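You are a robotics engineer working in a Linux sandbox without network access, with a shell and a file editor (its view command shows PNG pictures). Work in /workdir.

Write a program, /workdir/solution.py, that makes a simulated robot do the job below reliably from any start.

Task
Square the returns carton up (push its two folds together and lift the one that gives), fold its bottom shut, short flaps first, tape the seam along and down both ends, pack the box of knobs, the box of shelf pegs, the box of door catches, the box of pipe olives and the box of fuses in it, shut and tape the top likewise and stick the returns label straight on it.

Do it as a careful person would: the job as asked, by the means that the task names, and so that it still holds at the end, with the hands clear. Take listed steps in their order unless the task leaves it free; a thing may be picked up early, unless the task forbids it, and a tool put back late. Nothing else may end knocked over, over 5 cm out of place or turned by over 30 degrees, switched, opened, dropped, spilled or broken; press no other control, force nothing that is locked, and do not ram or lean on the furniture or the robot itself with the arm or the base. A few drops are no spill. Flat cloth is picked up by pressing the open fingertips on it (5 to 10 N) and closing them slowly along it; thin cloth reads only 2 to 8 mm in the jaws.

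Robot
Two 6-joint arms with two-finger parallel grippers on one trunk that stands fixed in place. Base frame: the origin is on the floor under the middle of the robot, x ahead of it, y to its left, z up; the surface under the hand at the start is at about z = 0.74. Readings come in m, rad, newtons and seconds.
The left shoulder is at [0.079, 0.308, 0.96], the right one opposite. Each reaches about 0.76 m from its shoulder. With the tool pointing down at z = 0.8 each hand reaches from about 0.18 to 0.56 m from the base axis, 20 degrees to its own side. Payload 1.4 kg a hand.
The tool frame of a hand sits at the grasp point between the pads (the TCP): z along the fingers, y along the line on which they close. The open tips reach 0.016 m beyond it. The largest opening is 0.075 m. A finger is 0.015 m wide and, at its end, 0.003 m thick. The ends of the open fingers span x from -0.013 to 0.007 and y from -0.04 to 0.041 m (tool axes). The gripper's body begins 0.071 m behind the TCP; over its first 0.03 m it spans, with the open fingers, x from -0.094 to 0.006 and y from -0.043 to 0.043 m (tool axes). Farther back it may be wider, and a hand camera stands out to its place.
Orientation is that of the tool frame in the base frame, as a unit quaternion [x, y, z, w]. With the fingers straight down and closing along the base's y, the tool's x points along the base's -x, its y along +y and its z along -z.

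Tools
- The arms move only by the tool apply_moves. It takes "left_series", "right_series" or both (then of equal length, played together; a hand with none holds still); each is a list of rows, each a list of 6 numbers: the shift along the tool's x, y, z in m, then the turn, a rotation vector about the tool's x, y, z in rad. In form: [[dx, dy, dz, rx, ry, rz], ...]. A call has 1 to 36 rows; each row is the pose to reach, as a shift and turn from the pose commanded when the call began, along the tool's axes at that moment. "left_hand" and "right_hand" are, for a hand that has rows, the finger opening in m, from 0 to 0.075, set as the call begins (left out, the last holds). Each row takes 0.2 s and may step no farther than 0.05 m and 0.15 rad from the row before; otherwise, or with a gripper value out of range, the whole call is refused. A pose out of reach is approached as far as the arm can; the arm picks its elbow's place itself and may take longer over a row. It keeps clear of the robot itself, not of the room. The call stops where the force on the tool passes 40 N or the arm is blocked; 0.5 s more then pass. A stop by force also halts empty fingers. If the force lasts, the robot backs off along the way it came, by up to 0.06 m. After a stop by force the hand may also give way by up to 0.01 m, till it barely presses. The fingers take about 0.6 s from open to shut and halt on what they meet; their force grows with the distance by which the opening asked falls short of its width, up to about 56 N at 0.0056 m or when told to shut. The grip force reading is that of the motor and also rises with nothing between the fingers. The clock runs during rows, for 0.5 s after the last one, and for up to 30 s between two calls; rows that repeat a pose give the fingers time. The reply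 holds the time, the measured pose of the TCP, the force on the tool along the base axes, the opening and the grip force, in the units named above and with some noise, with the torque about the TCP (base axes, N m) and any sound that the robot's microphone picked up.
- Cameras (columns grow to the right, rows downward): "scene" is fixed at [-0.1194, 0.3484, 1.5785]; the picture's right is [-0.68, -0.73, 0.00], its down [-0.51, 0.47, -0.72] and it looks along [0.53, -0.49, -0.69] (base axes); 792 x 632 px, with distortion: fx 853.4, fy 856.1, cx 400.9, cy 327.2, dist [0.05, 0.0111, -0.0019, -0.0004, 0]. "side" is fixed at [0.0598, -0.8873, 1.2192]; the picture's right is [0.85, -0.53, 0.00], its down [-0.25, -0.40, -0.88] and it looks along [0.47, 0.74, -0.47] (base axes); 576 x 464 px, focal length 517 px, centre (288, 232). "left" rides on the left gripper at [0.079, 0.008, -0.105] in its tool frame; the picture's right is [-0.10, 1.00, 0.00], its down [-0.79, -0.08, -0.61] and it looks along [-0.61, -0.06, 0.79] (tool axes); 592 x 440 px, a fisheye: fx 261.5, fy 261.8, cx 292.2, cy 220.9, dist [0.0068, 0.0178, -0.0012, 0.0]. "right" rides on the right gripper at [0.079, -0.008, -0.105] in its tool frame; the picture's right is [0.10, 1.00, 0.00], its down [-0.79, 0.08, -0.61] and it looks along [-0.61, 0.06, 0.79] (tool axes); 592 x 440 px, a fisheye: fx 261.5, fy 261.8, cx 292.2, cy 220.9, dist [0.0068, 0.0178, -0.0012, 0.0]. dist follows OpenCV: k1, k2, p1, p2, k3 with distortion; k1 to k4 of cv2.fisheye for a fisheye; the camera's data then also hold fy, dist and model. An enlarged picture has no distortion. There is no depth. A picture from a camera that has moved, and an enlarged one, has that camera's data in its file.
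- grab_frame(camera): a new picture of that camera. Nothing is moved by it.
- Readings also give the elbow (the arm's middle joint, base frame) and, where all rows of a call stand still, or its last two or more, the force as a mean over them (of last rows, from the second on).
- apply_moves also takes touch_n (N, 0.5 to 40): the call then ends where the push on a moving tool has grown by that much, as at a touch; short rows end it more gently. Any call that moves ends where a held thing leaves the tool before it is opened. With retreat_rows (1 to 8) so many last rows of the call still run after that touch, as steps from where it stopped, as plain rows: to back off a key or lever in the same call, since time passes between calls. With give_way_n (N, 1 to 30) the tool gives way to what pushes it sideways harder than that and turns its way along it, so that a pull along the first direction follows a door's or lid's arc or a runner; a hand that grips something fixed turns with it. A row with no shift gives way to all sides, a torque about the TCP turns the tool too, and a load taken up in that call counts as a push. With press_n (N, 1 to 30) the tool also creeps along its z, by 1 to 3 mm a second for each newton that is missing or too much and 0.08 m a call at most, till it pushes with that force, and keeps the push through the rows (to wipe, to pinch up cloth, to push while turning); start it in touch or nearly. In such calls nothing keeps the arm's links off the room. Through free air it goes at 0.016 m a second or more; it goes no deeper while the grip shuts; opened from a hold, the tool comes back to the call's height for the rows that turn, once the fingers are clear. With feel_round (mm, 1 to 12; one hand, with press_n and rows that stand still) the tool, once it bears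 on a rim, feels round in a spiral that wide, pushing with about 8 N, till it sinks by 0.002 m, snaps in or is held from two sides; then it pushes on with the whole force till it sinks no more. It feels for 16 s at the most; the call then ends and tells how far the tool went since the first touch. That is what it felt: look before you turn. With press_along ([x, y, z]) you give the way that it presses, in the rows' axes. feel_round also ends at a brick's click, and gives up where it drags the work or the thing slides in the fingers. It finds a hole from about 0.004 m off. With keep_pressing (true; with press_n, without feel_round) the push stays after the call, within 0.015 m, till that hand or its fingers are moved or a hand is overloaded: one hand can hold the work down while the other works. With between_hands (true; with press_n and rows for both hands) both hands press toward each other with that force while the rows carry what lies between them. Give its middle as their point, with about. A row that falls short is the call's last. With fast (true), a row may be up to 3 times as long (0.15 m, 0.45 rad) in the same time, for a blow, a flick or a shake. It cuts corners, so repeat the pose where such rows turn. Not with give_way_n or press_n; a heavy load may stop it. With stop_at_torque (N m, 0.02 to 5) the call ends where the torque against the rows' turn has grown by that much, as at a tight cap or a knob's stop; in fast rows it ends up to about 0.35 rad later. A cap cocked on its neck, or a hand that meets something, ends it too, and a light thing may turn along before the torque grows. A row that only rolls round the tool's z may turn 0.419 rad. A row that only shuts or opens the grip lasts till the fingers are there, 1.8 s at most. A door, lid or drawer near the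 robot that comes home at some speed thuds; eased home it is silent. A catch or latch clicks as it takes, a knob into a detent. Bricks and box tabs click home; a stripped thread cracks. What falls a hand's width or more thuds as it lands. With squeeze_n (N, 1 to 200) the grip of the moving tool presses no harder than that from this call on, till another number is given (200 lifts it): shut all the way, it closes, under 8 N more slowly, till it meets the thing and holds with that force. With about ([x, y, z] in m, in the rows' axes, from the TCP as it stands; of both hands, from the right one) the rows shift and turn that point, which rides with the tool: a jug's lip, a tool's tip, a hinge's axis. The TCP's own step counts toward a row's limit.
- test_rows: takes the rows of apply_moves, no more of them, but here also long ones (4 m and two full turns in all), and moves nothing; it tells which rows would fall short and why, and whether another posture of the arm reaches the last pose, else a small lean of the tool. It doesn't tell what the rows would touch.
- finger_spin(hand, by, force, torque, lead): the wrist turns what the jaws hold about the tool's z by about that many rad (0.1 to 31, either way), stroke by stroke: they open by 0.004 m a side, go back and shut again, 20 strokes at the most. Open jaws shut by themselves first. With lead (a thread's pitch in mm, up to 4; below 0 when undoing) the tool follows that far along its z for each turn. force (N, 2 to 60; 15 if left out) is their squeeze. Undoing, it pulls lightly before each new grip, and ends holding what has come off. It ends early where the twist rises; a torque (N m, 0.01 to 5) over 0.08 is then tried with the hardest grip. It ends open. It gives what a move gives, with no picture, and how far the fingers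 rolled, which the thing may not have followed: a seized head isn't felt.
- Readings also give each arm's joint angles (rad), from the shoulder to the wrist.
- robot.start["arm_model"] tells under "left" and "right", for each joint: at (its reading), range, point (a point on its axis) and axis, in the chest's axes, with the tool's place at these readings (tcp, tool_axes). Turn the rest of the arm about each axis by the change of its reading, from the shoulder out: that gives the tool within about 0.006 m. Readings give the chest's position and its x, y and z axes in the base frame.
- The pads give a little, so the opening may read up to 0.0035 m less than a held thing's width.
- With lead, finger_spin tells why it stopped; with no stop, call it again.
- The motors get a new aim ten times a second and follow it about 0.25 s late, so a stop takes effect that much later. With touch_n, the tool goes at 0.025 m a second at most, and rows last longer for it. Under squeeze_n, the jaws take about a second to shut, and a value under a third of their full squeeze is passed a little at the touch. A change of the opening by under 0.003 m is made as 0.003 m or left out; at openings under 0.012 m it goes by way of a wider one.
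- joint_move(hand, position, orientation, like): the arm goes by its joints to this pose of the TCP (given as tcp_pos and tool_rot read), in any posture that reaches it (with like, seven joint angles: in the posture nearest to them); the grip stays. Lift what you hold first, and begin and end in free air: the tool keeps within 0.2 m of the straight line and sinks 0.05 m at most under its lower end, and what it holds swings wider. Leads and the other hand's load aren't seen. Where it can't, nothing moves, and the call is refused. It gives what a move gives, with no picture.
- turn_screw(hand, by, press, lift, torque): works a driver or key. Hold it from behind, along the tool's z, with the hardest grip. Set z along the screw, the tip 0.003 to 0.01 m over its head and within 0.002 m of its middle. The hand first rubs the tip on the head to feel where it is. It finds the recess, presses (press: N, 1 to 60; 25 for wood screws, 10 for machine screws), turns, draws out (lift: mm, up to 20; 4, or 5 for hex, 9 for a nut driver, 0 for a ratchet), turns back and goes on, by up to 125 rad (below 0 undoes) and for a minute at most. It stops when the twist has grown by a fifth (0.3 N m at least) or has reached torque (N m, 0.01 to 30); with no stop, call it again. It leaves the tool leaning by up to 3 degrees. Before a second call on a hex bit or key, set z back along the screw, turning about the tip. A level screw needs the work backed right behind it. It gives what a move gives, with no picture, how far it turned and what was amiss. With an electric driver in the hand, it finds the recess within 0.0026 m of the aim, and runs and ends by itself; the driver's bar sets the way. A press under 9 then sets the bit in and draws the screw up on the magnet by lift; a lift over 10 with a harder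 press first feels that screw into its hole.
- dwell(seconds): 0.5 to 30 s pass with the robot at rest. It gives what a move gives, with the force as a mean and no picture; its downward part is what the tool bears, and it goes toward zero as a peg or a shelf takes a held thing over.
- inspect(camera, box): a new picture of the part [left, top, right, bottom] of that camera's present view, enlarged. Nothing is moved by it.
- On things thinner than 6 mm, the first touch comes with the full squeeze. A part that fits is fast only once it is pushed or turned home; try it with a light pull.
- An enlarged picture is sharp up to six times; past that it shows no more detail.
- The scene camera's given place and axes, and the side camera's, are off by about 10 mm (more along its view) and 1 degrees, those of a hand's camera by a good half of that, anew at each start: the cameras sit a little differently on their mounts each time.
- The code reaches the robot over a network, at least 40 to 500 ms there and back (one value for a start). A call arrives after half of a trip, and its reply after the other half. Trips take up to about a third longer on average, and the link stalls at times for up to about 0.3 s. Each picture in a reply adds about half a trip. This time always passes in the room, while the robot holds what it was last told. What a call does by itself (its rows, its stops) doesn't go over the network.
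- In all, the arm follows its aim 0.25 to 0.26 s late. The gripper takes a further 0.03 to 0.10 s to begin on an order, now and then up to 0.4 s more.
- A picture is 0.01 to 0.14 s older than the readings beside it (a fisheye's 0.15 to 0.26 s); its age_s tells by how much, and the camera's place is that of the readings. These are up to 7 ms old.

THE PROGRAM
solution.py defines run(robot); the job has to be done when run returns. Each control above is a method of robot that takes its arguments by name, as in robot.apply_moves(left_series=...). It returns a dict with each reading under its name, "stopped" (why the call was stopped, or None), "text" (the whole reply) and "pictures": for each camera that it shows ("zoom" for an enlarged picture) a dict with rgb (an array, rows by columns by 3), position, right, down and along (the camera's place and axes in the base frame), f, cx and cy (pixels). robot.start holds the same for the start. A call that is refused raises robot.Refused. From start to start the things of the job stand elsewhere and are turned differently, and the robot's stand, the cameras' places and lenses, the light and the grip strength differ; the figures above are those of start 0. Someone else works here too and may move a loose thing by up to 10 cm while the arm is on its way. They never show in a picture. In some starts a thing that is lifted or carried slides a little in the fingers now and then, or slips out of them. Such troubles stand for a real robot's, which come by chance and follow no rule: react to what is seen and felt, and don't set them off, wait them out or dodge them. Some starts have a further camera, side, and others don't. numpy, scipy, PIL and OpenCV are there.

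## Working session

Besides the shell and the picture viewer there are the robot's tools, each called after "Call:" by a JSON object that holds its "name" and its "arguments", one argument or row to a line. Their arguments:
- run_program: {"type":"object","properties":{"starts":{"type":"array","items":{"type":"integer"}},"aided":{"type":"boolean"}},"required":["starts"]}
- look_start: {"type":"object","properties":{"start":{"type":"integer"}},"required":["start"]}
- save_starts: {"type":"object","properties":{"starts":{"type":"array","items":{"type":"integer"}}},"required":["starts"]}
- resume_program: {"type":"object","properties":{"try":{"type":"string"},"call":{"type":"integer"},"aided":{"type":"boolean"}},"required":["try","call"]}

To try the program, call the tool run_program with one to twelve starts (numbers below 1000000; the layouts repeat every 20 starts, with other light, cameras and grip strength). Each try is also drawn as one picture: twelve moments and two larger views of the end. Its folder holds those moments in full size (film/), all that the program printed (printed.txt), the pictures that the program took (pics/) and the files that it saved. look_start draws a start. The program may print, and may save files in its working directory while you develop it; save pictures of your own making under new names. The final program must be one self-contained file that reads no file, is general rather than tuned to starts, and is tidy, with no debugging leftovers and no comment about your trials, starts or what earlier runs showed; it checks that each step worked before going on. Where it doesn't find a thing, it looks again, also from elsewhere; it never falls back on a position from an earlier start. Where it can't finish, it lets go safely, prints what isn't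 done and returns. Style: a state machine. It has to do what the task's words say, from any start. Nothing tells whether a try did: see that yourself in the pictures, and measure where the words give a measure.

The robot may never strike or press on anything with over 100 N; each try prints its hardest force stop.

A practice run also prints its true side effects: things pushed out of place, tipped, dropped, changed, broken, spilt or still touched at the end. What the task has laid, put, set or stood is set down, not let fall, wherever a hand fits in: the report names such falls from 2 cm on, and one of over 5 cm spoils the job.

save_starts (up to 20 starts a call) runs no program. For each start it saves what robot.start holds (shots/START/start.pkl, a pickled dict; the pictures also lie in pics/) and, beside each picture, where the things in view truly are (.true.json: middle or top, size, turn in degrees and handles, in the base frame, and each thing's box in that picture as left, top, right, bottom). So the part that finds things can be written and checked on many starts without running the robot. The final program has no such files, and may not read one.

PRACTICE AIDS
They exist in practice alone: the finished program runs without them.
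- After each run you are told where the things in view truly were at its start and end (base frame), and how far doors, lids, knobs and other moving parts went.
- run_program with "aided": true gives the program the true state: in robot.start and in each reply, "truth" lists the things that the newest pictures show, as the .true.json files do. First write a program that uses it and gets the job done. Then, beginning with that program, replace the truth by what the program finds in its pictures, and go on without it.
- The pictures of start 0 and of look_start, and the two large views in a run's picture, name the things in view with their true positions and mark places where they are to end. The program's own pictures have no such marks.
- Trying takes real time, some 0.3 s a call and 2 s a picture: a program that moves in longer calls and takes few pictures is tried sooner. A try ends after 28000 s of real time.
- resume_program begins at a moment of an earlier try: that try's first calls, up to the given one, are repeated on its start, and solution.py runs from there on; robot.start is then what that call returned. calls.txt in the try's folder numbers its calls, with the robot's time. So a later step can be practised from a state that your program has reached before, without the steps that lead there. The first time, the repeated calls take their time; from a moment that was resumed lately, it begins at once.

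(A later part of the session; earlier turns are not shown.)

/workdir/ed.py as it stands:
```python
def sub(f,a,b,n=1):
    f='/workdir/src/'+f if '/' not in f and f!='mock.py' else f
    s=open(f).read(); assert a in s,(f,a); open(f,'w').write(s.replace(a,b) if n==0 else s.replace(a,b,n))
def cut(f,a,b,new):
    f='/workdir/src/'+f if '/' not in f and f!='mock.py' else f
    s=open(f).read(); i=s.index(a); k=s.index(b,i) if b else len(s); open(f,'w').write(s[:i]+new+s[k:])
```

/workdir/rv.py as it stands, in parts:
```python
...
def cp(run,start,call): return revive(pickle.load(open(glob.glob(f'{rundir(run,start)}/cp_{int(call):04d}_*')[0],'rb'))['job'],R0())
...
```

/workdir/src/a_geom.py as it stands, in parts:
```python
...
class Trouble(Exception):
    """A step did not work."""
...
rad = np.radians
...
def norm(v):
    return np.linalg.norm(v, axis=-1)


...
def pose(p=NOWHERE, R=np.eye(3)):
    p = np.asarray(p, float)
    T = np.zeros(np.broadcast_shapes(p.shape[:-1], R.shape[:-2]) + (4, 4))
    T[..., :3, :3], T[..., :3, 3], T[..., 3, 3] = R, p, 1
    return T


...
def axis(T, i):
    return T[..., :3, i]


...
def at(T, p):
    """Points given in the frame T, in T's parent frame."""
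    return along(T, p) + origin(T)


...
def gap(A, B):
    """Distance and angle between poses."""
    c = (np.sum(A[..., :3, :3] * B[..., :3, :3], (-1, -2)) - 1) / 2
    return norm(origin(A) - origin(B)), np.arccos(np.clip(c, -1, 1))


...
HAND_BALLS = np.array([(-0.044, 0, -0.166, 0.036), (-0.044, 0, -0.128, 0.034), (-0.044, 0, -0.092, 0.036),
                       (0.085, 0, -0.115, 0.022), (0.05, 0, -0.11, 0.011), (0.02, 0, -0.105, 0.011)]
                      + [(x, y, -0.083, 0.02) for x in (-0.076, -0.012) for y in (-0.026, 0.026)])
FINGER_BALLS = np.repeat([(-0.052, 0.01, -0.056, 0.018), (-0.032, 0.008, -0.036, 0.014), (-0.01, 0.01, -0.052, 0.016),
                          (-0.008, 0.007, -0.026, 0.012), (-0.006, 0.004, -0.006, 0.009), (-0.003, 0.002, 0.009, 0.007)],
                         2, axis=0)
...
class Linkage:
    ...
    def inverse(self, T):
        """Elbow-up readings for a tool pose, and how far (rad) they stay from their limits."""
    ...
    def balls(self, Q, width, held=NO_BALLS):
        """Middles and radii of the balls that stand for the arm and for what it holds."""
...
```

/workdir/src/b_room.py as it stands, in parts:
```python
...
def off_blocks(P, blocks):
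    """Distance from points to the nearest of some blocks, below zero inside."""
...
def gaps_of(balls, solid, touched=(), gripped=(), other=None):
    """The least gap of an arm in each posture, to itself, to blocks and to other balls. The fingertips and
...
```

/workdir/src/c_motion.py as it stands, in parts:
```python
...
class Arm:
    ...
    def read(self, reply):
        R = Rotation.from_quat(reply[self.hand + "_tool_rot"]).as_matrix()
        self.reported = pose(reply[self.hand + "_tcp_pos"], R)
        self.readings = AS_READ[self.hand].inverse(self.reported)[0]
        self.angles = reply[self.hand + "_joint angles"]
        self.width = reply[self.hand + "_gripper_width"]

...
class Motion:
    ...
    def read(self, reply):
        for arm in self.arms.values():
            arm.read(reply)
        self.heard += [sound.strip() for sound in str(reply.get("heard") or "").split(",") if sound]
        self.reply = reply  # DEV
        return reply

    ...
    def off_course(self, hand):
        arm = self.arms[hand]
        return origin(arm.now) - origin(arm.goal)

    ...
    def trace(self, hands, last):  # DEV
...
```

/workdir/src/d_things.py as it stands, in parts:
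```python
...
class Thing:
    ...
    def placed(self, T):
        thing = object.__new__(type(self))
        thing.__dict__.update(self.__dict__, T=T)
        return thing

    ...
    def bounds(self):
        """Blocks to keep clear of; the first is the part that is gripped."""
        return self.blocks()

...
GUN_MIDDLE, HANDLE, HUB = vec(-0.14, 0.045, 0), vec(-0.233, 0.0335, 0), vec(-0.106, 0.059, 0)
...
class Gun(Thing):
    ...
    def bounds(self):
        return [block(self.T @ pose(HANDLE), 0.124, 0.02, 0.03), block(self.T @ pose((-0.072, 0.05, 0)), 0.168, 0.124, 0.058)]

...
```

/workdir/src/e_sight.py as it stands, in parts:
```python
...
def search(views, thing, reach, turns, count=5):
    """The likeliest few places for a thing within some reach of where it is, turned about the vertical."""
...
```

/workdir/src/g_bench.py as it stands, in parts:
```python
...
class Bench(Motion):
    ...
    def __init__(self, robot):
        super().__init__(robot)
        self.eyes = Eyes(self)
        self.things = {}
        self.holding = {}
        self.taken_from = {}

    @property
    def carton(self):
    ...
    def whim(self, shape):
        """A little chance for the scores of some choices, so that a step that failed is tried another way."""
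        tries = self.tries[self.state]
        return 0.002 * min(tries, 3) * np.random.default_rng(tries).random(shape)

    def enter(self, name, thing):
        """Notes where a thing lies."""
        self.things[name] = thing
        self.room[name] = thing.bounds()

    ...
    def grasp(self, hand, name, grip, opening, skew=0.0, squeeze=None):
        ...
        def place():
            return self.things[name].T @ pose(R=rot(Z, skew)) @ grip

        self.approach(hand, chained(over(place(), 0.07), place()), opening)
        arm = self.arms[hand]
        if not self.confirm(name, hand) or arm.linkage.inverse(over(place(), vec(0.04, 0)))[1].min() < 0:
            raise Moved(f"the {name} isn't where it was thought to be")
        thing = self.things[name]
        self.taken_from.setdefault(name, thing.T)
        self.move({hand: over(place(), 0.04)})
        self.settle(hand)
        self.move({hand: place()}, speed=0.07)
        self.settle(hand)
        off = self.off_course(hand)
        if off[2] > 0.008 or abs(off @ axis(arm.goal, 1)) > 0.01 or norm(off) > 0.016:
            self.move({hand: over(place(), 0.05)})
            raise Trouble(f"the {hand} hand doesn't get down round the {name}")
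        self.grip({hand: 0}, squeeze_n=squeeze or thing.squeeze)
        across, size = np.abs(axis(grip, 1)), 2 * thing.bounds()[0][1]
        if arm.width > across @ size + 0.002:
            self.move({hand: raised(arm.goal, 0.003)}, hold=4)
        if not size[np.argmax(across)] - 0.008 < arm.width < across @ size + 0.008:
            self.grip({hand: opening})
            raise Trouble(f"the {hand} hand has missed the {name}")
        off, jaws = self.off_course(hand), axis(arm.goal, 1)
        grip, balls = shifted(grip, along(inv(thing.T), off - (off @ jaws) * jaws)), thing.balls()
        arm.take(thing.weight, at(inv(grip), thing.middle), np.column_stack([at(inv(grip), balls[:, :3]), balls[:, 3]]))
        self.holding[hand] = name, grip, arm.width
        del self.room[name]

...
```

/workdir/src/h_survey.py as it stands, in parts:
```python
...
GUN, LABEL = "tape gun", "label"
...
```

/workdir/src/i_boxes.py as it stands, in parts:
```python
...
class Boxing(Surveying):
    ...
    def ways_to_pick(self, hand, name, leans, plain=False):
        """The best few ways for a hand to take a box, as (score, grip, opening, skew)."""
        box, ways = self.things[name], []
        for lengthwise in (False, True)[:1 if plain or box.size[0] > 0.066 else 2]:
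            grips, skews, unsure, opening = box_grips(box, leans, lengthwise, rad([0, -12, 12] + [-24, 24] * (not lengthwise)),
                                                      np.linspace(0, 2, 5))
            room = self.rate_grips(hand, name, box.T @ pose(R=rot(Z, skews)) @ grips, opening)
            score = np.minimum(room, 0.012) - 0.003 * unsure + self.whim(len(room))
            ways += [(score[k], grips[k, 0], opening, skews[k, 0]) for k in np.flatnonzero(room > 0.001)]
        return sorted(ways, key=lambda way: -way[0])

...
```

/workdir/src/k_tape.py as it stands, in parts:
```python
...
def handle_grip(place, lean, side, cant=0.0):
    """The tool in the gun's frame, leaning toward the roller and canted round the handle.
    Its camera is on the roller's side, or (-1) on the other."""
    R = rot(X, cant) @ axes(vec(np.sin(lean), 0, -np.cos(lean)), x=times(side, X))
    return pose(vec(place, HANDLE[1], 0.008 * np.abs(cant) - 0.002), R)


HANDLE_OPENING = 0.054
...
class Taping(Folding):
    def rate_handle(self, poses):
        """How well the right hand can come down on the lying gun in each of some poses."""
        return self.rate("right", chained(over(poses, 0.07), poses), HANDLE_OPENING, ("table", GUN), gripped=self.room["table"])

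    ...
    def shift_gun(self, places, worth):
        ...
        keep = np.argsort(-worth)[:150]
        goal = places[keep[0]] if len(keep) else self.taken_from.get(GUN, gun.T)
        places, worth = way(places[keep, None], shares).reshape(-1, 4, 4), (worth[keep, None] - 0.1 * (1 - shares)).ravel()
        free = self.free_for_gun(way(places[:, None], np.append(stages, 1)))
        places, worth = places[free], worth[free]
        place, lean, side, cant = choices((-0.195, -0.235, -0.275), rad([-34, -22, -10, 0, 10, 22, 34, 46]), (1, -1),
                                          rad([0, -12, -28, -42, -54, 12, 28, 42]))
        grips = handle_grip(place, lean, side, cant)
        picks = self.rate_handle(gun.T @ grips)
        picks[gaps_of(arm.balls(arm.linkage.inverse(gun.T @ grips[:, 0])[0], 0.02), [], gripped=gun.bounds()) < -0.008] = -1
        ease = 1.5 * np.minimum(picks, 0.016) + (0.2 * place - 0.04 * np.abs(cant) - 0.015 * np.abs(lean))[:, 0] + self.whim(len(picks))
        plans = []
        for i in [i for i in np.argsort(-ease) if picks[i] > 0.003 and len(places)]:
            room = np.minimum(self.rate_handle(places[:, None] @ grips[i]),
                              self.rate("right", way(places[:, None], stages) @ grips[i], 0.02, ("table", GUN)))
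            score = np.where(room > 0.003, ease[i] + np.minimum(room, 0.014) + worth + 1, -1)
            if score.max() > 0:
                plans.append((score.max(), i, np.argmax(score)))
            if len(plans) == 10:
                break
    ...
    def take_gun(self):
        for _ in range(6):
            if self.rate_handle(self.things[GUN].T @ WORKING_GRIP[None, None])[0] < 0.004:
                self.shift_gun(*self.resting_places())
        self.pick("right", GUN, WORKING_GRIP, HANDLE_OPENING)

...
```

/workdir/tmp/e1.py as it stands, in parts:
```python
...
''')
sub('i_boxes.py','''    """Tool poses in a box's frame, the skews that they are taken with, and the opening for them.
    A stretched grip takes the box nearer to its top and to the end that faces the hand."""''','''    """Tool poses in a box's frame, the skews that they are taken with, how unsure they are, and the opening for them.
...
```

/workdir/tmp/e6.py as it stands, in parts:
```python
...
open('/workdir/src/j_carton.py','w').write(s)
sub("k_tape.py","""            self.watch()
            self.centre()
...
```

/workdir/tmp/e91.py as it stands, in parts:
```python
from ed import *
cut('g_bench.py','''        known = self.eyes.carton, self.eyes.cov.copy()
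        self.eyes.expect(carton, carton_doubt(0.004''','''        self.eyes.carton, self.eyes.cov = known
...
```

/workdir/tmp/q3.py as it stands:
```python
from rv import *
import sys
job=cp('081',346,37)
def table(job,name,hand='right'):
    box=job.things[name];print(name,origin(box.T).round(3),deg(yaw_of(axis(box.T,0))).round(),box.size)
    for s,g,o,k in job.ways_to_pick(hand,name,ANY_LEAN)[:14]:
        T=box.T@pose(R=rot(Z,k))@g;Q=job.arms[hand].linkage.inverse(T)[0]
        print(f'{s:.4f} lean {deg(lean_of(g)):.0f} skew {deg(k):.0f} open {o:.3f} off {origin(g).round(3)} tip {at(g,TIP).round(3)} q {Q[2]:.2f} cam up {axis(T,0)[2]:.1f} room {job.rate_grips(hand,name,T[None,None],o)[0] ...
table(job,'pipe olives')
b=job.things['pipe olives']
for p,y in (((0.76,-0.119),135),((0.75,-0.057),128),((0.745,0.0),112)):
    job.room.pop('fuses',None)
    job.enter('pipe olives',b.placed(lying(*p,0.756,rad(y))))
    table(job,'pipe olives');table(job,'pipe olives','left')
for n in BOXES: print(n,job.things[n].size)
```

```bash
cd /workdir && sed -n '/^def gaps_of/,/^def route/p' src/b_room.py; sed -n '/^ROLLER\|^class Gun/,/^class Feeder/p' src/d_things.py | head -90; cat tmp/g8.py
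```

```text
def gaps_of(balls, solid, touched=(), gripped=(), other=None):
    """The least gap of an arm in each posture, to itself, to blocks and to other balls. The fingertips and
    what they hold may meet the blocks that are touched, the whole fingers those that are gripped."""
    P, radii = balls
    first = FORE.start - 3
    least = off_balls(P[..., BODY.start:, :], radii[BODY.start:], P[..., :4, :], radii[:4])
    for blocks, last in ((solid, None), (touched, TIPS.start), (gripped, FINGERS.start)):
        if len(blocks):
            least = np.minimum(least, (off_blocks(P[..., first:last, :], blocks) - radii[first:last]).min(-1))
    if len(radii) > FINGERS.stop:
        held, arm = slice(FINGERS.stop, None), slice(FORE.stop)
        least = np.minimum(least, off_balls(P[..., held, :], radii[held], P[..., arm, :], radii[arm]))
    if other is not None:
        least = np.minimum(least, off_balls(P, radii, *other))
    return least


def joint_line(a, b, step=0.04):
    return np.linspace(a, b, 2 + int(np.abs(b - a).max() / step))


def joint_distance(a, b):
    return norm((a - b) * (1, 1, 0.8, 0.5, 0.4, 0.25))


def route(start, goal, gaps, margin):
class Gun(Thing):
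    round = (1, 2)
    heart = HUB
    period = 2 * math.pi
    weight, middle, squeeze, play = 4.0, GUN_MIDDLE, 200, 0.0025

    def __init__(self):
        super().__init__(pose((0, 0, TABLE + GUN_HEIGHT)), (0.31, 0.02, 0.058), RED)

    def blocks(self):
        return [block(self.T @ pose(HANDLE), 0.124, 0.019, 0.028),
                block(self.T @ pose(HUB), 0.073, 0.073, 0.05), block(self.T @ pose(HUB), 0.1075, 0.1075, 0.048)]

    def bounds(self):
        return [block(self.T @ pose(HANDLE), 0.124, 0.02, 0.03), block(self.T @ pose((-0.072, 0.05, 0)), 0.168, 0.124, 0.058)]

    def balls(self):
        return np.array([(0, 0, z, 0.013) for z in (-0.016, 0.016)] + [(-0.035, 0.015, 0, 0.026)]
                        + [(*(HUB + 0.027 * heading(a)), 0.031) for a in np.arange(6) * math.pi / 3]
                        + [(x, HANDLE[1], 0, 0.018) for x in (-0.18, -0.215, -0.25, -0.282)])

    def likeness(self, inner, outer, part):
        return np.where(part == 2, TAPE(inner), RED(inner) * (1 - RED(outer)))

    def merit(self, fit):
        """The roll looks alike from all sides, so the handle has to be seen."""
        handle = np.concatenate(fit.met)[fit.part == 0] > 0.3
        return min(fit.share, 0.2 + handle.sum() / (len(handle) + 2))


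class HeldGun(Gun):
    """The gun in the fingers. It is moved along its own axes, and turned about the grip."""

    def __init__(self, tool, grip):
        super().__init__()
        self.T, self.pivot = tool @ inv(grip), pose(origin(grip))

    def moved(self, by):
        return self.placed(self.T @ nudged(self.pivot, by) @ inv(self.pivot))


# The carton's frame: origin in the middle between its walls, x along the long walls, z along the tube.
# Sides 0 to 3 face +x, +y, -x and -y. Ends are 1 (toward +z) and -1. A flap's angle is 0 when it
# stands straight and a right angle when it is shut.
LENGTH, WIDTH, BOARD = 0.24, 0.17, 0.0036
HINGE = (0.047, 0.0505)
FLAP, SLIT = 0.0862, 0.003
SHORT, LONG = (0, 2), (1, 3)
SHUT, FLAT = math.pi / 2, rad(2)
LID = HINGE[1] + BOARD / 2
CARTON_WEIGHT = 1.1
KRAFT, KRAFT_TONE = Colour((3.0, 5.5), (50, 74), (0.3, 1.0)), vec(4.7, 0.225, 0.43)


class Carton(Thing):
    def __init__(self, T, corner=SHUT, flaps=None):
        super().__init__(T, (LENGTH, WIDTH, 2 * LID), KRAFT)
        self.corner = corner
        self.flaps = flaps or {(end, side): 0.0 for end in (1, -1) for side in range(4)}

    def folded(self, sides, angle):
        return Carton(self.T, self.corner, {**self.flaps, **{(1, side): angle for side in sides}})

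    def moved(self, by):
        """The carton shifted and turned by six numbers, then sheared by one and its flaps folded by eight."""
        flaps = {key: angle + more for (key, angle), more in zip(self.flaps.items(), by[7:])}
        return Carton(nudged(self.T, by), self.corner + by[6], flaps)

    def upended(self):
        """The same carton, counted from its other end."""
        flaps = {(end, side): self.flaps[-end, -side % 4] for end, side in self.flaps}
        return Carton(self.T @ np.diag([1.0, -1, -1, 1]), math.pi - self.corner, flaps)

    def wall(self, side):
        """A wall's pose: origin in its middle, x along it, y inward, z along the tube."""
        c, s = math.cos(self.corner), math.sin(self.corner)
        ax, ay, mx, my = ((c, s, LENGTH, 0), (-1, 0, c * WIDTH, s * WIDTH))[side % 2]
        k = 1 if side < 2 else -1
        return self.T @ [[k * ax, -k * ay, 0, k * (mx + ay * BOARD) / 2], [k * ay, k * ax, 0, k * (my - ax * BOARD) / 2],
                         [0, 0, 1, 0], [0, 0, 0, 1]]

    def hinge(self, side, end=1):
        return self.wall(side) @ [[end, 0, 0, 0], [0, 1, 0, 0], [0, 0, end, end * HINGE[side % 2]], [0, 0, 0, 1]]

    def flap(self, side, angle):
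        """A flap's pose: origin in the middle of its hinge, x along that, y out of its inner face, z to its edge."""
        return self.hinge(side) @ pose(R=rot(-X, angle))

    def blocks(self):
        """Each side's wall and its two flaps."""
from rv import *
import copy,sys,time
quiet=[True]
import rv
log=[]
def note(*a): log.append(' '.join(map(str,a)))
rv.note=note
def trial(job0,x,y,yaw):
    job=revive(plain(job0),R0()); self=job
    job.tries=dict.fromkeys(State,0)
    g=job.things[GUN]; job.enter(GUN,g.placed(lying(x,y,origin(g.T)[2],rad(yaw))@pose(-GUN_MIDDLE)))
    if job.room_at(job.things[GUN],job.things[GUN].T[None],[GUN])[0]<-0.045 : return '.'
    steps=[]
    job.approach=job.move=job.settle=lambda *a,**k:None
    job.confirm=lambda *a:True
    job.grasp=lambda *a,**k:steps.append('s')
    job.leave=lambda h,place,o:job.enter(GUN,job.things[GUN].placed(place))
    t=job.tow_gun
    job.tow_gun=lambda goal:(steps.append('t'),t(goal))
    job.pick=lambda *a:None
    try: job.take_gun()
    except Trouble as e: return 'X'+''.join(steps)
    ok=job.rate_handle(job.things[GUN].T @ WORKING_GRIP[None, None])[0] >= 0.004
    return ('' if ok else 'F')+''.join(steps) or '-'
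job0=cp('073',268,684)
yaw=int(sys.argv[1]); print('yaw',yaw)
print("268:",trial(job0,0.723,-0.545,103.9))
for x in (0.72,0.62,0.5,0.38):
    print(x,[trial(job0,x,y,yaw) for y in (-0.42,-0.52,-0.62,-0.72,-0.8)],flush=True)
```

```bash
cd /workdir && cat > tmp/q5.py <<'E'
import re,glob,collections,numpy as np
# every gun shift: grip and how far down the hand got
R=collections.defaultdict(list)
for f in sorted(glob.glob('runs/06[3-9]*/trace.txt')+glob.glob('runs/07*/trace.txt')+glob.glob('runs/08*/trace.txt')):
    L=open(f).read().split('\n')
    for i,l in enumerate(L):
        m=re.search(r'gun to .*\] \S+ \S+ \S+ \[(\S+)\] \[(\S+)\] \[(\S+)\] \[(\S+)\]',l)
        if not m: continue
        es=[];res='?'
        for l2 in L[i+1:i+22]:
            if 'TROUBLE' in l2: res=l2.split('TROUBLE')[1][-40:];break
            m2=re.search(r' r p=\[([-\d,]+)\] e=\[([-\d,]+)\].* w=(\d+)/',l2)
            if m2: res=f'ok ez {eval(m2[2])[2]} w {m2[3]}';break
        R[tuple(float(x) for x in m.groups())].append(res.strip()+' '+f[5:17].replace('_start',':') if 'ok' not in res else res[3:])
for k in sorted(R): print(k,len(R[k]),'|'.join(R[k])[:260])
E
./py tmp/q5.py
```

```text
(-0.195, -34.0, 1.0, -12.0) 1 ez 9 w 22
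(-0.195, -22.0, 1.0, -42.0) 1 ez 1 w 39
(-0.195, -22.0, 1.0, -28.0) 1 ez -2 w 35
(-0.195, 0.0, -1.0, -28.0) 7 hand doesn't get down round the tape gun 081:332|hand doesn't get down round the tape gun 081:332|hand doesn't get down round the tape gun 081:332|hand doesn't get down round the tape gun 081:332|hand doesn't get down round the tape gun 081:332|hand doesn't ge
(-0.195, 0.0, -1.0, -12.0) 2 ez 8 w 22|ez 7 w 22
(-0.195, 0.0, -1.0, 0.0) 5 ez -1 w 22|ez -4 w 22|ez 1 w 22|ez 0 w 22|ez 1 w 22
(-0.195, 0.0, 1.0, -12.0) 7 ez 9 w 22|ez 6 w 22|ez 6 w 22|ez 8 w 22|ez 6 w 22|ez 7 w 22|ez 6 w 22
(-0.195, 10.0, -1.0, -12.0) 5 ez 5 w 22|ez 9 w 22|ez 5 w 22|ez 6 w 22|ez 9 w 22
(-0.195, 10.0, -1.0, 0.0) 11 ez 3 w 22|ez -1 w 22|ez -2 w 22|ez -3 w 22|ez -2 w 22|ez -1 w 22|ez -2 w 22|ez -2 w 22|ez 0 w 22|ez -1 w 22|ez -1 w 22
(-0.195, 10.0, 1.0, -42.0) 3 ez -3 w 39|ez 0 w 39|ez -3 w 39
(-0.195, 10.0, 1.0, -28.0) 3 ez -3 w 34|ez -1 w 35|ez -3 w 34
(-0.195, 10.0, 1.0, -12.0) 3 ez 0 w 22|ez 7 w 22|ez 9 w 22
(-0.195, 22.0, -1.0, 0.0) 9 ape gun isn't where it was thought to be 065:202|ez -2 w 22|ez 0 w 22|ez 0 w 22|ez -1 w 22|ez -1 w 22|ez -8 w 22|ez -2 w 22|ez 0 w 22
(-0.195, 34.0, -1.0, -28.0) 3 ez 6 w 31|ez 0 w 35|ez 5 w 33
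(-0.195, 34.0, -1.0, 0.0) 14 ez -2 w 22|ez 0 w 22|ez -1 w 22|ez 1 w 22|ez 0 w 22|ez -3 w 22|ez -1 w 22|ez -2 w 22|ez -4 w 22|ez -3 w 22|ez -1 w 22|ez 1 w 22|ez -2 w 22|ez -2 w 22
(-0.195, 34.0, 1.0, -12.0) 5 ez 4 w 22|ez 3 w 22|ez 2 w 22|ez 1 w 22|ez 2 w 22
(-0.195, 46.0, -1.0, -28.0) 4 ez 0 w 35|ez 0 w 35|ez -4 w 34|ez -3 w 34
(-0.195, 46.0, -1.0, 0.0) 7 ez -1 w 22|ez -1 w 22|ez -1 w 22|ez 0 w 22|ez -2 w 22|ez -1 w 22|ez -2 w 22
```

```bash
cd /workdir && cat > tmp/q6.py <<'E'
from rv import *
job=cp('081',332,350);gun=job.things[GUN];arm=job.arms['right']
print(HUB,HANDLE,GUN_MIDDLE)
def tool_balls(width):
    fingers = FINGER_BALLS + (0, width / 2, 0, 0); fingers[1::2, 1] *= -1
    return np.vstack([HAND_BALLS,fingers])
G=Gun().placed(pose())
def roll_gap(grip,width=HANDLE_OPENING):
    B=tool_balls(width);P=at(grip,B[:,:3])-HUB
    d=np.maximum(np.stack([np.hypot(P[:,0],P[:,1])-0.054,np.abs(P[:,2])-0.026],1),0)
    return (norm(d)-B[:,3]).min()
def box_gap(grip,width=HANDLE_OPENING):
    B=tool_balls(width)
    return (off_blocks(at(grip,B[:,:3]),G.bounds()[1:])-B[:,3]).min()
for place in (-0.195,-0.235):
  for side in (1,-1):
    print(place,side,'cant',[-54,-42,-28,-12,0,12,28,42])
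    for lean in (-34,-22,-10,0,10,22,34,46):
        print('  ',lean,[ '%d/%d'%(1000*roll_gap(g),1000*box_gap(g)) for g in (handle_grip(place,rad(lean),side,rad(c)) for c in (-54,-42,-28,-12,0,12,28,42))])
E
./py tmp/q6.py; sed -n '/^def off_blocks/,/^def gaps_of/p' src/b_room.py
```

```text
[-0.106  0.059  0.   ] [-0.233   0.0335  0.    ] [-0.14   0.045  0.   ]
-0.195 1 cant [-54, -42, -28, -12, 0, 12, 28, 42]
   -34 ['-14/-17', '-8/-11', '-3/-6', '-1/-4', '-2/-5', '-1/-4', '0/-6', '1/-11']
   -22 ['1/-1', '11/6', '15/12', '16/15', '19/19', '21/15', '22/15', '21/8']
   -10 ['15/12', '27/21', '25/23', '26/26', '26/29', '27/26', '29/25', '31/27']
   0 ['27/24', '31/32', '31/33', '31/34', '31/34', '31/34', '31/34', '31/34']
   10 ['30/33', '29/33', '29/33', '29/33', '29/33', '29/33', '29/33', '29/33']
   22 ['28/31', '28/31', '27/31', '27/31', '27/31', '27/31', '27/31', '27/31']
   34 ['26/29', '26/29', '25/29', '25/29', '25/29', '25/29', '25/29', '25/29']
   46 ['24/27', '24/27', '23/27', '23/27', '23/27', '23/27', '23/27', '23/27']
-0.195 -1 cant [-54, -42, -28, -12, 0, 12, 28, 42]
   -34 ['-26/-48', '-20/-42', '-20/-46', '-20/-38', '-20/-31', '-18/-28', '-14/-30', '-18/-28']
   -22 ['-20/-41', '-20/-43', '-18/-33', '-18/-23', '-14/-18', '-12/-20', '-2/-18', '-1/-18']
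   -10 ['-20/-37', '-18/-33', '-18/-21', '-14/-12', '-12/-12', '-3/-12', '4/-12', '9/-12']
   0 ['-16/-29', '-17/-26', '-10/-13', '-8/-6', '-5/-5', '2/-6', '10/-6', '15/-5']
   10 ['-4/-20', '-6/-20', '-1/-5', '0/0', '2/2', '9/0', '16/0', '21/1']
   22 ['10/-6', '8/-5', '9/3', '9/10', '12/12', '17/10', '21/9', '21/11']
   34 ['21/9', '20/9', '19/17', '19/20', '20/22', '20/20', '20/19', '20/20']
   46 ['20/23', '19/23', '19/23', '19/23', '19/23', '19/23', '19/23', '19/23']
-0.235 1 cant [-54, -42, -28, -12, 0, 12, 28, 42]
   -34 ['-14/-17', '-8/-11', '-3/-6', '-1/-4', '-2/-5', '-1/-4', '-3/-6', '-8/-11']
   -22 ['1/-1', '11/8', '19/16', '24/21', '24/21', '24/21', '20/16', '17/8']
   -10 ['15/12', '29/26', '40/37', '48/45', '48/45', '48/45', '44/37', '43/30']
   0 ['32/24', '42/38', '55/52', '64/61', '64/61', '65/61', '63/52', '63/46']
   10 ['50/37', '58/49', '69/65', '69/73', '69/73', '69/73', '69/66', '69/60']
   22 ['68/57', '67/68', '67/71', '67/71', '67/71', '67/71', '67/71', '67/71']
   34 ['66/69', '65/69', '65/69', '65/69', '65/69', '65/69', '65/69', '65/69']
   46 ['64/67', '63/67', '63/67', '63/67', '63/67', '63/67', '63/67', '63/67']
-0.235 -1 cant [-54, -42, -28, -12, 0, 12, 28, 42]
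   -34 ['-26/-48', '-20/-42', '-20/-36', '-20/-28', '-20/-24', '-16/-28', '-12/-30', '-11/-28']
   -22 ['-20/-35', '-20/-26', '-13/-16', '-9/-8', '-9/-8', '-3/-8', '3/-16', '7/-13']
   -10 ['-13/-24', '-8/-11', '1/0', '2/1', '5/5', '11/1', '19/2', '23/1']
   0 ['4/-13', '8/0', '13/9', '15/14', '18/18', '24/14', '31/12', '35/15']
   10 ['23/5', '26/13', '25/21', '28/27', '31/32', '37/27', '43/25', '47/27']
   22 ['43/28', '41/33', '41/36', '44/43', '47/47', '50/43', '54/40', '57/41']
   34 ['58/49', '57/49', '57/52', '57/58', '57/60', '59/58', '60/56', '60/56']
   46 ['60/63', '59/63', '59/63', '59/63', '59/63', '59/63', '59/63', '59/63']
def off_blocks(P, blocks):
    """Distance from points to the nearest of some blocks, below zero inside."""
    flat = P.reshape(-1, 3).T
    least = np.full(flat.shape[1], 1.0)
    for T, half in blocks:
        d = np.abs(T[:3, :3].T @ (flat - T[:3, 3:])) - half[:, None]
        out = np.maximum(d, 0)
        least = np.minimum(least, np.sqrt((out * out).sum(0)) + np.minimum(d.max(0), 0))
    return least.reshape(P.shape[:-1])


def off_balls(P, radii, middles, sizes):
    """For each posture, the least gap between two sets of balls."""
    if P.ndim > middles.ndim == 2 and len(P) > 1 and P.size * len(sizes) > 6e6:
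        return np.concatenate([off_balls(half, radii, middles, sizes) for half in np.array_split(P, 2)])
    square = dot(P, P)[..., None] + dot(middles, middles)[..., None, :] - 2 * P @ np.swapaxes(middles, -1, -2)
    return (np.sqrt(np.maximum(square, 0)) - radii[:, None] - sizes).min((-1, -2))


def gaps_of(balls, solid, touched=(), gripped=(), other=None):
```

```bash
cd /workdir && cat > tmp/e2.py <<'E'
from ed import *
sub('g_bench.py','''        self.taken_from = {}
''','''        self.taken_from = {}
        self.missed = []
''')
sub('g_bench.py','''    def enter(self, name, thing):''','''    def misses(self, name, grips):
        """How often a thing has been missed with a grip much like each of some."""
        return sum(np.all(np.less(gap(grips, grip), [[0.015], [0.3]]), 0) for missed, grip in self.missed if missed == name)

    def enter(self, name, thing):''')
sub('g_bench.py','''        self.taken_from.setdefault(name, thing.T)
''','''        self.taken_from.setdefault(name, thing.T)
        self.missed.append((name, grip))
''')
sub('g_bench.py','''        off, jaws = self.off_course(hand), axis(arm.goal, 1)
        grip, balls''','''        self.missed.pop()
        off, jaws = self.off_course(hand), axis(arm.goal, 1)
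        grip, balls''')
sub('i_boxes.py','''            score = np.minimum(room, 0.012) - 0.003 * unsure + self.whim(len(room))
''','''            score = np.minimum(room, 0.012) - 0.003 * unsure - 0.008 * self.misses(name, grips[:, 0]) + self.whim(len(room))
''')
sub('k_tape.py','''        picks = self.rate_handle(gun.T @ grips)
        picks[gaps_of(arm.balls(arm.linkage.inverse(gun.T @ grips[:, 0])[0], 0.02), [], gripped=gun.bounds()) < -0.008] = -1
        ease = 1.5 * np.minimum(picks, 0.016) + (0.2 * place - 0.04 * np.abs(cant) - 0.015 * np.abs(lean))[:, 0] + self.whim(len(picks))
''','''        balls = arm.balls(arm.linkage.inverse(gun.T @ grips[:, 0])[0], HANDLE_OPENING)
        picks = np.minimum(self.rate_handle(gun.T @ grips), 0.011 + gaps_of(balls, gun.bounds()[1:], gripped=gun.bounds()))
        ease = 1.5 * np.minimum(picks, 0.016) + (0.2 * place - 0.04 * np.abs(cant) - 0.015 * np.abs(lean))[:, 0]
        ease += self.whim(len(picks)) - 0.03 * self.misses(GUN, grips[:, 0])
''')
E
./py tmp/e2.py; cat src/m_job.py; cat src/z_dev.py | head -90
```

```text
# ----------------------------------------------------------------------------
# The job.
# ----------------------------------------------------------------------------
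class State(enum.IntEnum):
    (SURVEY, CLEAR, SQUARE, STAND, BOTTOM_SHORT, BOTTOM_LONG, BOTTOM_TAPE, TURN, PACK,
     TOP_SHORT, TOP_LONG, TOP_TAPE, STOW, PEEL, LAY, PRESS, DONE) = range(17)


AIMS = ("find the things", "make room for the carton", "square the carton up", "stand it on end",
        "fold the bottom's short flaps", "fold the bottom's long flaps", "tape the bottom", "turn the carton over",
        "pack the boxes", "fold the top's short flaps", "fold the top's long flaps", "tape the top",
        "put the tape gun back", "peel the label off", "lay it on the carton", "press it on")
TRIES = 8


class Job(Labelling):
    """Each state's step returns the state to go to, or None for the next one. A step that meets trouble is
    backed out of and tried again from what is seen then."""

    def __init__(self, robot):
        super().__init__(robot)
        self.mishaps = Trouble, robot.Refused, ValueError, LookupError
        self.state = State.SURVEY
        self.tries = dict.fromkeys(State, 0)
        self.packed, self.taped = {}, None
        self.label_is, self.label_plan = "fed", None

    @property
    def site(self):
        return self.top_site if self.state >= State.TURN else self.bottom_site

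    def steps(self):
        return {State.SURVEY: self.survey, State.CLEAR: self.clear, State.SQUARE: self.square, State.STAND: self.stand,
                State.BOTTOM_SHORT: self.fold_short, State.BOTTOM_LONG: self.fold_long, State.BOTTOM_TAPE: self.seal,
                State.TURN: self.turn, State.PACK: self.pack_next,
                State.TOP_SHORT: self.fold_short, State.TOP_LONG: self.fold_long, State.TOP_TAPE: self.seal,
                State.STOW: self.stow_gun, State.PEEL: self.peel_label, State.LAY: self.lay_label, State.PRESS: self.press_label}

    def run(self):
        troubled = False
        while self.state is not State.DONE:
            if self.checkpoint(): return  # DEV
            try:
                self.state = self.fall_back() if troubled else self.steps()[self.state]() or State(self.state + 1)
                troubled = False
            except self.mishaps as trouble:
                print(f"While trying to {AIMS[self.state]}: {trouble}.")
                note("!!! TROUBLE", self.state.name, trouble, *([] if isinstance(trouble, Trouble) else [__import__("traceback").format_exc()]))  # DEV
                self.tries[self.state] += 1
                self.back_off()
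                if self.tries[self.state] >= TRIES:
                    return self.give_up()
                troubled = True
        self.checkpoint()  # DEV
        print("The carton is packed, taped and labelled.")

    def fall_back(self):
        """Looks at the carton after some trouble, and gives the state that suits it."""
        self.set_down()
        if self.state is not State.SURVEY:
            self.eyes.loosen(carton_doubt(0.008, 0.06, 0.04, dict.fromkeys(range(4), 0.1)))
            self.stand_back()
            self.watch(sure=0.8)
        if self.state in (State.SQUARE, State.STAND) and not self.on_end() and self.carton.corner < rad(78):
            return State.CLEAR if self.carton.corner < rad(45) else State.SQUARE
        if self.state in (State.STAND, State.BOTTOM_SHORT, State.BOTTOM_LONG):
            return max(self.state, State.BOTTOM_SHORT) if self.on_end() else State.STAND
        if self.state in (State.BOTTOM_TAPE, State.TOP_TAPE) and self.least(LONG) < 38:
            return State(self.state - 1)
        if self.state >= State.PEEL:
            return {"fed": State.PEEL, "held": State.LAY, "laid": State.PRESS}[self.label_is]
        return self.state

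    def clear(self):
        self.bottom_site, self.top_site = self.choose_site(BOTTOM_SITES, 0.16), self.choose_site(TOP_SITES, 0.1)
        self.make_room(self.keep_out() + self.berth(), open_carton(self.top_site))

    def seal(self):
        if self.taped is not self.state:
            self.tape()
        if not self.check_tape():
            self.taped = None
            if self.tries[self.state] < 2:
                raise Trouble("the tape has gaps")
            print("The tape may still have gaps.")

    def turn(self):
        if self.least(LONG) > 70:
            self.eyes.expect(self.carton.folded(range(4), SHUT).upended(), carton_doubt(0.003, 0.015))
        if not self.on_end():
            self.turn_over()
        if not self.on_end():
            raise Trouble("the carton isn't upright")

    def pack_next(self):
        waiting = [name for name in BOXES if name not in self.packed]
        if waiting:
            self.straighten()
            self.centre()
            if not self.over_carton(waiting[0]) and self.out_of_reach(waiting[0]):
                self.draw_off(waiting[0])
            self.pack(waiting[0])
            if waiting[0] not in self.packed:
                raise Trouble(f"the {waiting[0]} isn't in the carton")
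            self.tries[self.state] = 0
            return State.PACK

    def back_off(self):
        """Takes the load off both hands and sets down what they hold."""
        for step in (self.ease_off, self.set_down):
            try:
                step()
            except self.mishaps as trouble:
                note("!!! in recovery", step.__name__, trouble)  # DEV
                print(f"While backing off: {trouble}.")

    def give_up(self):
        with contextlib.suppress(*self.mishaps):
            self.travel(PARKED)
        print("Not done:", "; ".join(AIMS[self.state:]) + ".")

    def ease_off(self):
        self.move({hand: arm.now for hand, arm in self.arms.items()})
        empty = [hand for hand in HANDS if hand not in self.holding and not (hand == "left" and self.label_is == "held")]
        self.grip({hand: max(self.arms[hand].width + 0.008, 0.03) for hand in empty if self.arms[hand].width > 0.0009} or {"left": self.arms["left"].width})
        self.retreat([hand for hand, arm in self.arms.items() if gaps_of(arm.balls(), self.blocks()) < 0.02])

    def set_down(self):
        """Puts back what is still between the fingers, and looks for what isn't."""
        for hand, (name, grip, width) in list(self.holding.items()):
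            arm = self.arms[hand]
            self.grip({hand: 0}, hold=5)
            if arm.width > 0.012:
                self.holding[hand] = name, grip, arm.width
                self.put(hand, self.things[name].T, min(OPEN, width + 0.028))
            else:
                del self.holding[hand]
                arm.let_go()
                self.things[name] = self.things[name].placed(level(arm.now @ inv(grip), origin(self.things[name].T)[2]))
                self.find(name)


def run(robot):
    Job(robot).run()


# ---- development only -------------------------------------------------------
np.set_printoptions(suppress=True, linewidth=200)
def dev_start():
    m = re.search(r"start(\d+)", os.getcwd()); return int(m.group(1)) if m else -1
def plain(o):
    if isinstance(o, enum.Enum): return ("@enum", o.name)
    if isinstance(o, dict): return ("@dict", [(plain(k), plain(v)) for k, v in o.items()])
    if isinstance(o, (list, tuple)): return ("@list" if isinstance(o, list) else "@tuple", [plain(v) for v in o])
    if globals().get(type(o).__name__) is type(o) and type(o).__name__ != "Rotation":
        return ("@obj", type(o).__name__, {k: plain(v) for k, v in o.__dict__.items() if k not in ("robot", "mishaps", "motion", "tone", "rgb", "views_seen", "reply", "last", "truth") and not (k == "arms" and isinstance(o, Eyes))})
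    return o
def unplain(o):
    if not isinstance(o, tuple): return o
    if o[0] == "@enum": return State[o[1].replace("LABEL", "PEEL")]
    if o[0] == "@dict": return {unplain(k): unplain(v) for k, v in o[1]}
    if o[0] == "@obj":
        x = object.__new__(globals()[o[1]]); x.__dict__.update({k: unplain(v) for k, v in o[2].items()}); return x
    return (list if o[0] == "@list" else tuple)(unplain(v) for v in o[1])
def dev_truth(self):
    T = getattr(self.eyes, "truth", {})
    c = T.get("returns carton")
    if not c: return ""
    return f" TRUE {c['centre']} yaw {c['yaw']} tilt {c['tilt']} " + " ".join("".join(w[0] for w in n.split()[2:]) + f"={t['now']:.0f}" for n, t in T.items() if "now" in t and "carton" in n and abs(t["now"]) > 3)
def show(self, label, views, fit):
    if fit is None: return note(f"  see {label}: nothing")
    t = fit.thing
    s = f"  see {label} [{self.calls()}] {'+'.join(v.camera[:2] for v in views)} share {fit.share:.2f} m {fit.merit:.2f} n {fit.count} " + "/".join(f"{(m > 0.3).mean():.2f}" if len(m) else "-" for m in fit.met)
    if isinstance(t, Carton):
        s += f" p {origin(t.T).round(3)} wall {origin(t.wall(3)).round(3)} yaw {deg(yaw_of(axis(t.T, 0))):.1f} up {axis(t.T, 2)[2]:.2f} corner {deg(t.corner):.0f} flaps {[round(deg(t.flaps[1, k])) for k in range(4)]}" + ("" if label in ("learn", "flat") else dev_truth(self))
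    else:
        s += f" p {at(t.T, GUN_MIDDLE if isinstance(t, Gun) else NOWHERE).round(3)} yaw {deg(yaw_of(axis(t.T, 0))):.1f}"
        for n, k in getattr(self.eyes, "truth", {}).items():
            if n.split()[-1] in label.split() and "carton" not in n: s += f" TRUE {k.get('centre')} {k.get('yaw')} {k.get('tilt')}"
    note(s)
    os.makedirs("see", exist_ok=True)
    name = f"see/{self.calls():04d}_{len(os.listdir('see')):03d}_{label.split(' shown')[0].replace(' ', '_')}"
    shown = [v for v in views if True][-4:] if len(views) != len(fit.cameras) else views
    ims = []
    for v in views[:16]:
        match = [T for T in fit.cameras if gap(T, v.T)[0] < 0.06 and gap(T, v.T)[1] < 0.25]
        if not match: continue
        T0, v.T = v.T, min(match, key=lambda T: gap(T, v.T)[0] + gap(T, v.T)[1])
        im = v.rgb.copy(); O = Outline(v, t, self.screens("carton") if isinstance(t, Carton) else (), spacing=6)
        for p, k in zip(O.uv, O.met()): cv2.circle(im, tuple((p * 16).astype(int)), 18, (0, 255, 0) if k > 0.3 else (255, 0, 255), -1, cv2.LINE_AA, 4)
        v.T = T0
        ims.append(cv2.resize(im, (528, 420), interpolation=cv2.INTER_AREA))
    if ims: cv2.imwrite(name + ".jpg", np.hstack(ims[:4])[:, :, ::-1])
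    if len(views) <= 4:
        with open(name + ".pkl", "wb") as f:
            pickle.dump({"job": plain(self), "views": plain(views), "fit": plain(t), "images": [cv2.imencode(".jpg", v.rgb, [cv2.IMWRITE_JPEG_QUALITY, 97, cv2.IMWRITE_JPEG_SAMPLING_FACTOR, cv2.IMWRITE_JPEG_SAMPLING_FACTOR_444])[1] for v in views]}, f)
def checkpoint(self):
    t = getattr(self, "reply", self.robot.start)["time_s"]
    note(f"=== {self.state.name} call {self.calls()} t={t:.1f} real {time.time() - T_REAL:.0f}")
    with open(f"cp_{self.calls():04d}_{self.state.name}.pkl", "wb") as f: pickle.dump({"t": t, "call": self.calls(), "job": plain(self)}, f)
    return self.state.name in STOP
def dump(self, views):
    with open("survey.pkl", "wb") as f:
        pickle.dump({"job": plain(self), "views": plain(views), "images": [cv2.imencode(".jpg", v.rgb, [cv2.IMWRITE_JPEG_QUALITY, 97, cv2.IMWRITE_JPEG_SAMPLING_FACTOR, cv2.IMWRITE_JPEG_SAMPLING_FACTOR_444])[1] for v in views]}, f)
    if DUMP_ONLY: raise SystemExit
Job.show, Job.checkpoint, Job.dump = show, checkpoint, dump
T_REAL = time.time()
def revive(data, robot):
    job = unplain(data); job.robot = robot; job.__dict__.setdefault("taped", None); job.mishaps = Trouble, robot.Refused, ValueError, LookupError; job.eyes.motion, job.eyes.arms = job, job.arms
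    return job
def run(robot):
    import traceback
    robot.no_side = dev_start() // 20 % 2 == 1 and NO_SIDE
    job = None
    if robot.start["time_s"] > 0:
        found = []
        for f in glob.glob(f"/workdir/runs/{RESUME}*_start{dev_start()}/cp_*.pkl"):
            call = int(os.path.basename(f).split("_")[1])
            try: t = [float(l.split()[1]) for l in open(os.path.dirname(f) + "/calls.txt") if l.split()[0] == str(call)]
            except OSError: continue
            if t and abs(t[0] - robot.start["time_s"]) < 2.5: found.append(f)
        f = max(found); d = pickle.load(open(f, "rb"))
        job = revive(d["job"], robot); job.base = d["call"]; job.tries = dict.fromkeys(State, 0); note("resumed", f)
    else: job = Job(robot)
    try: (EXPERIMENT or Job.run)(job)
    except SystemExit: pass
    except Exception: note("!!! CRASH", traceback.format_exc()); raise
STOP, NO_SIDE, EXPERIMENT, RESUME, DUMP_ONLY = (), True, None, "", False
```

```bash
cd /workdir && cat > tmp/e3.py <<'E'
from ed import *
sub('z_dev.py','job.__dict__.setdefault("taped", None);','job.__dict__.setdefault("taped", None); job.__dict__.setdefault("missed", []);')
E
./py tmp/e3.py; cat > tmp/g9.py <<'E'
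from rv import *
job=cp('081',332,350);job.tries=dict.fromkeys(State,0)
job.approach=job.move=job.settle=lambda *a,**k:None
job.confirm=lambda *a:True
def g(hand,name,grip,*a,**k): job.missed.append((name,grip)); raise Trouble('x')
job.grasp=g
for i in range(5):
    try: job.take_gun()
    except Trouble as e: print(e)
E
./py tmp/g9.py; ./py tmp/q3.py | head -8; for y in 0 40 100; do ./py tmp/g8.py $y; done; grep -E "!!!" runs/081_*/trace.txt | grep -v "332\|346" | cut -c6-170
```

```text
  gun to [ 0.624 -0.666  0.769] 19.0 0.005 0.039 [-0.195] [0.] [1] [-28.]
x
  gun to [ 0.624 -0.666  0.769] 19.0 0.005 0.028 [-0.195] [22.] [1] [-28.]
x
  gun to [ 0.624 -0.666  0.769] 19.0 0.005 0.015 [-0.195] [22.] [-1] [-28.]
x
  gun to [ 0.624 -0.666  0.769] 19.0 0.005 0.02 [-0.235] [0.] [-1] [-28.]
x
  gun to [ 0.624 -0.666  0.769] 19.0 0.005 0.045 [-0.235] [0.] [1] [-28.]
x
pipe olives [ 0.739 -0.11   0.756] 115.0 [0.06  0.042 0.032]
-0.0108 lean 55 skew -12 open 0.075 off [0.    0.003 0.013] tip [-0.    -0.01   0.004] q 0.61 cam up -0.8 room 0.0035
-0.0183 lean 50 skew 0 open 0.075 off [0.    0.018 0.014] tip [0.    0.005 0.004] q 0.52 cam up -0.8 room 0.0025
-0.0231 lean 50 skew -12 open 0.075 off [0.    0.018 0.014] tip [0.    0.006 0.004] q 0.60 cam up -0.8 room 0.0057
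-0.0237 lean 50 skew 0 open 0.075 off [0.    0.025 0.014] tip [0.    0.013 0.004] q 0.67 cam up -0.8 room 0.0044
pipe olives [ 0.76  -0.119  0.756] 135.0 [0.06  0.042 0.032]
pipe olives [ 0.76  -0.119  0.756] 135.0 [0.06  0.042 0.032]
pipe olives [ 0.75  -0.057  0.756] 128.0 [0.06  0.042 0.032]
yaw 0
268: ts
0.72 ['.', 's', 's', 's', 's']
0.62 ['s', 's', 's', 's', 's']
0.5 ['s', 's', 's', 's', 's']
0.38 ['s', 's', 's', '-', 's']
yaw 40
268: ts
0.72 ['.', '.', 's', 'Xt', 'Xt']
0.62 ['s', 's', 's', 's', 'ts']
0.5 ['-', '-', 's', 's', 's']
0.38 ['-', '-', '-', 's', 's']
yaw 100
268: ts
0.72 ['s', 'ts', 'ts', 'Xt', 'Xt']
0.62 ['s', 's', 's', 'ts', 'tts']
0.5 ['s', 's', 's', 's', 'ts']
0.38 ['-', 's', 's', 's', 's']
081_start316/trace.txt:!!! TROUBLE TOP_TAPE stopped in row 20 (right hand): the held thing left the tool
081_start317/trace.txt:!!! TROUBLE TOP_LONG the long flaps don't stay folded
081_start318/trace.txt:!!! TROUBLE BOTTOM_LONG the long flaps don't stay folded
081_start333/trace.txt:!!! TROUBLE TURN stopped in row 8 (left hand): the arm was blocked (hand on something outside)
081_start333/trace.txt:!!! TROUBLE PACK the carton has moved
```

```bash
cd /workdir && for d in runs/081_*; do echo "$(basename $d): $(grep -E '  tape |label off|short by' $d/trace.txt | sed -E 's/^ *//; s/.* short by 0?/s/; s/tape //' | tr '\n' ' ' | cut -c1-420)"; done
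```

```text
081_start316: 999999999999999999999999999998988888888899899999999999999999 9999999999 9999999999 s-0.0005 s-0.0012 s.0021 s.0011 s-0.0005 999999999999999999999999999999999899998998889999999999999999 9999999999 9999999999 label off [-0.003  0.004 -0.   ] 0.1 
081_start317: 5333333334445556667788999999999999999999999999999999999979?? 9998887777 9999999999 s.0010 s.0017 s.0015 s.0021 s.0000 776667777788899999999999999999999999999999999999999999999999 7666666667 9999999999 label off [-0.     0.002 -0.   ] 0.1 
081_start318: ??9999999999999999999999999999999999999999999999999999999999 9999999999 9999999999 s.0008 s.0010 s.0026 s.0016 s.0011 899999999999999999999999999888888888889899999999999999999999 9999999999 9999999999 label off [ 0.003 -0.004 -0.   ] -0.5 
081_start319: 999999999999999999999999999999999999999999999999999999999999 9999999999 9999999999 s-0.0002 s-0.0019 s.0041 s.0007 s-0.0005 766556556666666677777888888888888888999999999999999999999999 9999999999 9999999999 label off [-0.001  0.003  0.   ] -0.6 
081_start322: ??9999999999999999999999999999999999999999999999999999999999 9999999999 9999999999 s-0.0002 s.0013 s.0033 s-0.0009 s-0.0003 999999999999999999999999999999999999999999999999?99999999999 9999999999 9999999999 label off [-0.001  0.001 -0.   ] -1.8 
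081_start332: 
081_start333: 887666776667777788899999999999999999999999999999999999999999 9999878887 9999999999 s-0.0006 s-0.0006 s-0.0013 s-0.0012 s.0000 887776767777777889999999999999999999999999999999889999999999 9999999999 9999999999 label off [-0.002  0.001 -0.   ] 1.6 
081_start334: 898999999999999999999999999999999999999999999999999999999999 9999999999 9999999999 s.0005 s.0005 s-0.0001 s-0.0003 s-0.0010 ?????7777767777889999999999999999999999999999999999999999999 9999999999 9999999999 label off [ 0.001  0.002 -0.   ] -1.7 
081_start335: 889999999999999999999999999999999999999999999999999999999999 9999999999 9999999999 s-0.0006 s-0.0007 s-0.0007 s-0.0011 s-0.0015 999999999999988888899999999999999999999999999999999999999999 9999999999 9999999999 label off [-0.002 -0.005 -0.   ] 0.3 
081_start346: 
081_start351: 9999999999999999999999999999999999999999999999999999999974?? 9998889999 9999999999 s.0040 s-0.0026 s.0051 s.0000 s-0.0002 999999999999999999999999999999999999999999999999999999999999 9999999999 9999999999 label off [-0.001 -0.002 -0.   ] 0.1 
081_start368: 666677778777777776677777778889999999999999999999999999999999 9999999999 9999999999 s.0003 s-0.0024 s.0021 s.0003 s-0.0025 655554444444445555566677777777777777788899999999999999999999 9999999999 9999999999 label off [-0.003 -0.003 -0.   ] 0.9 
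```

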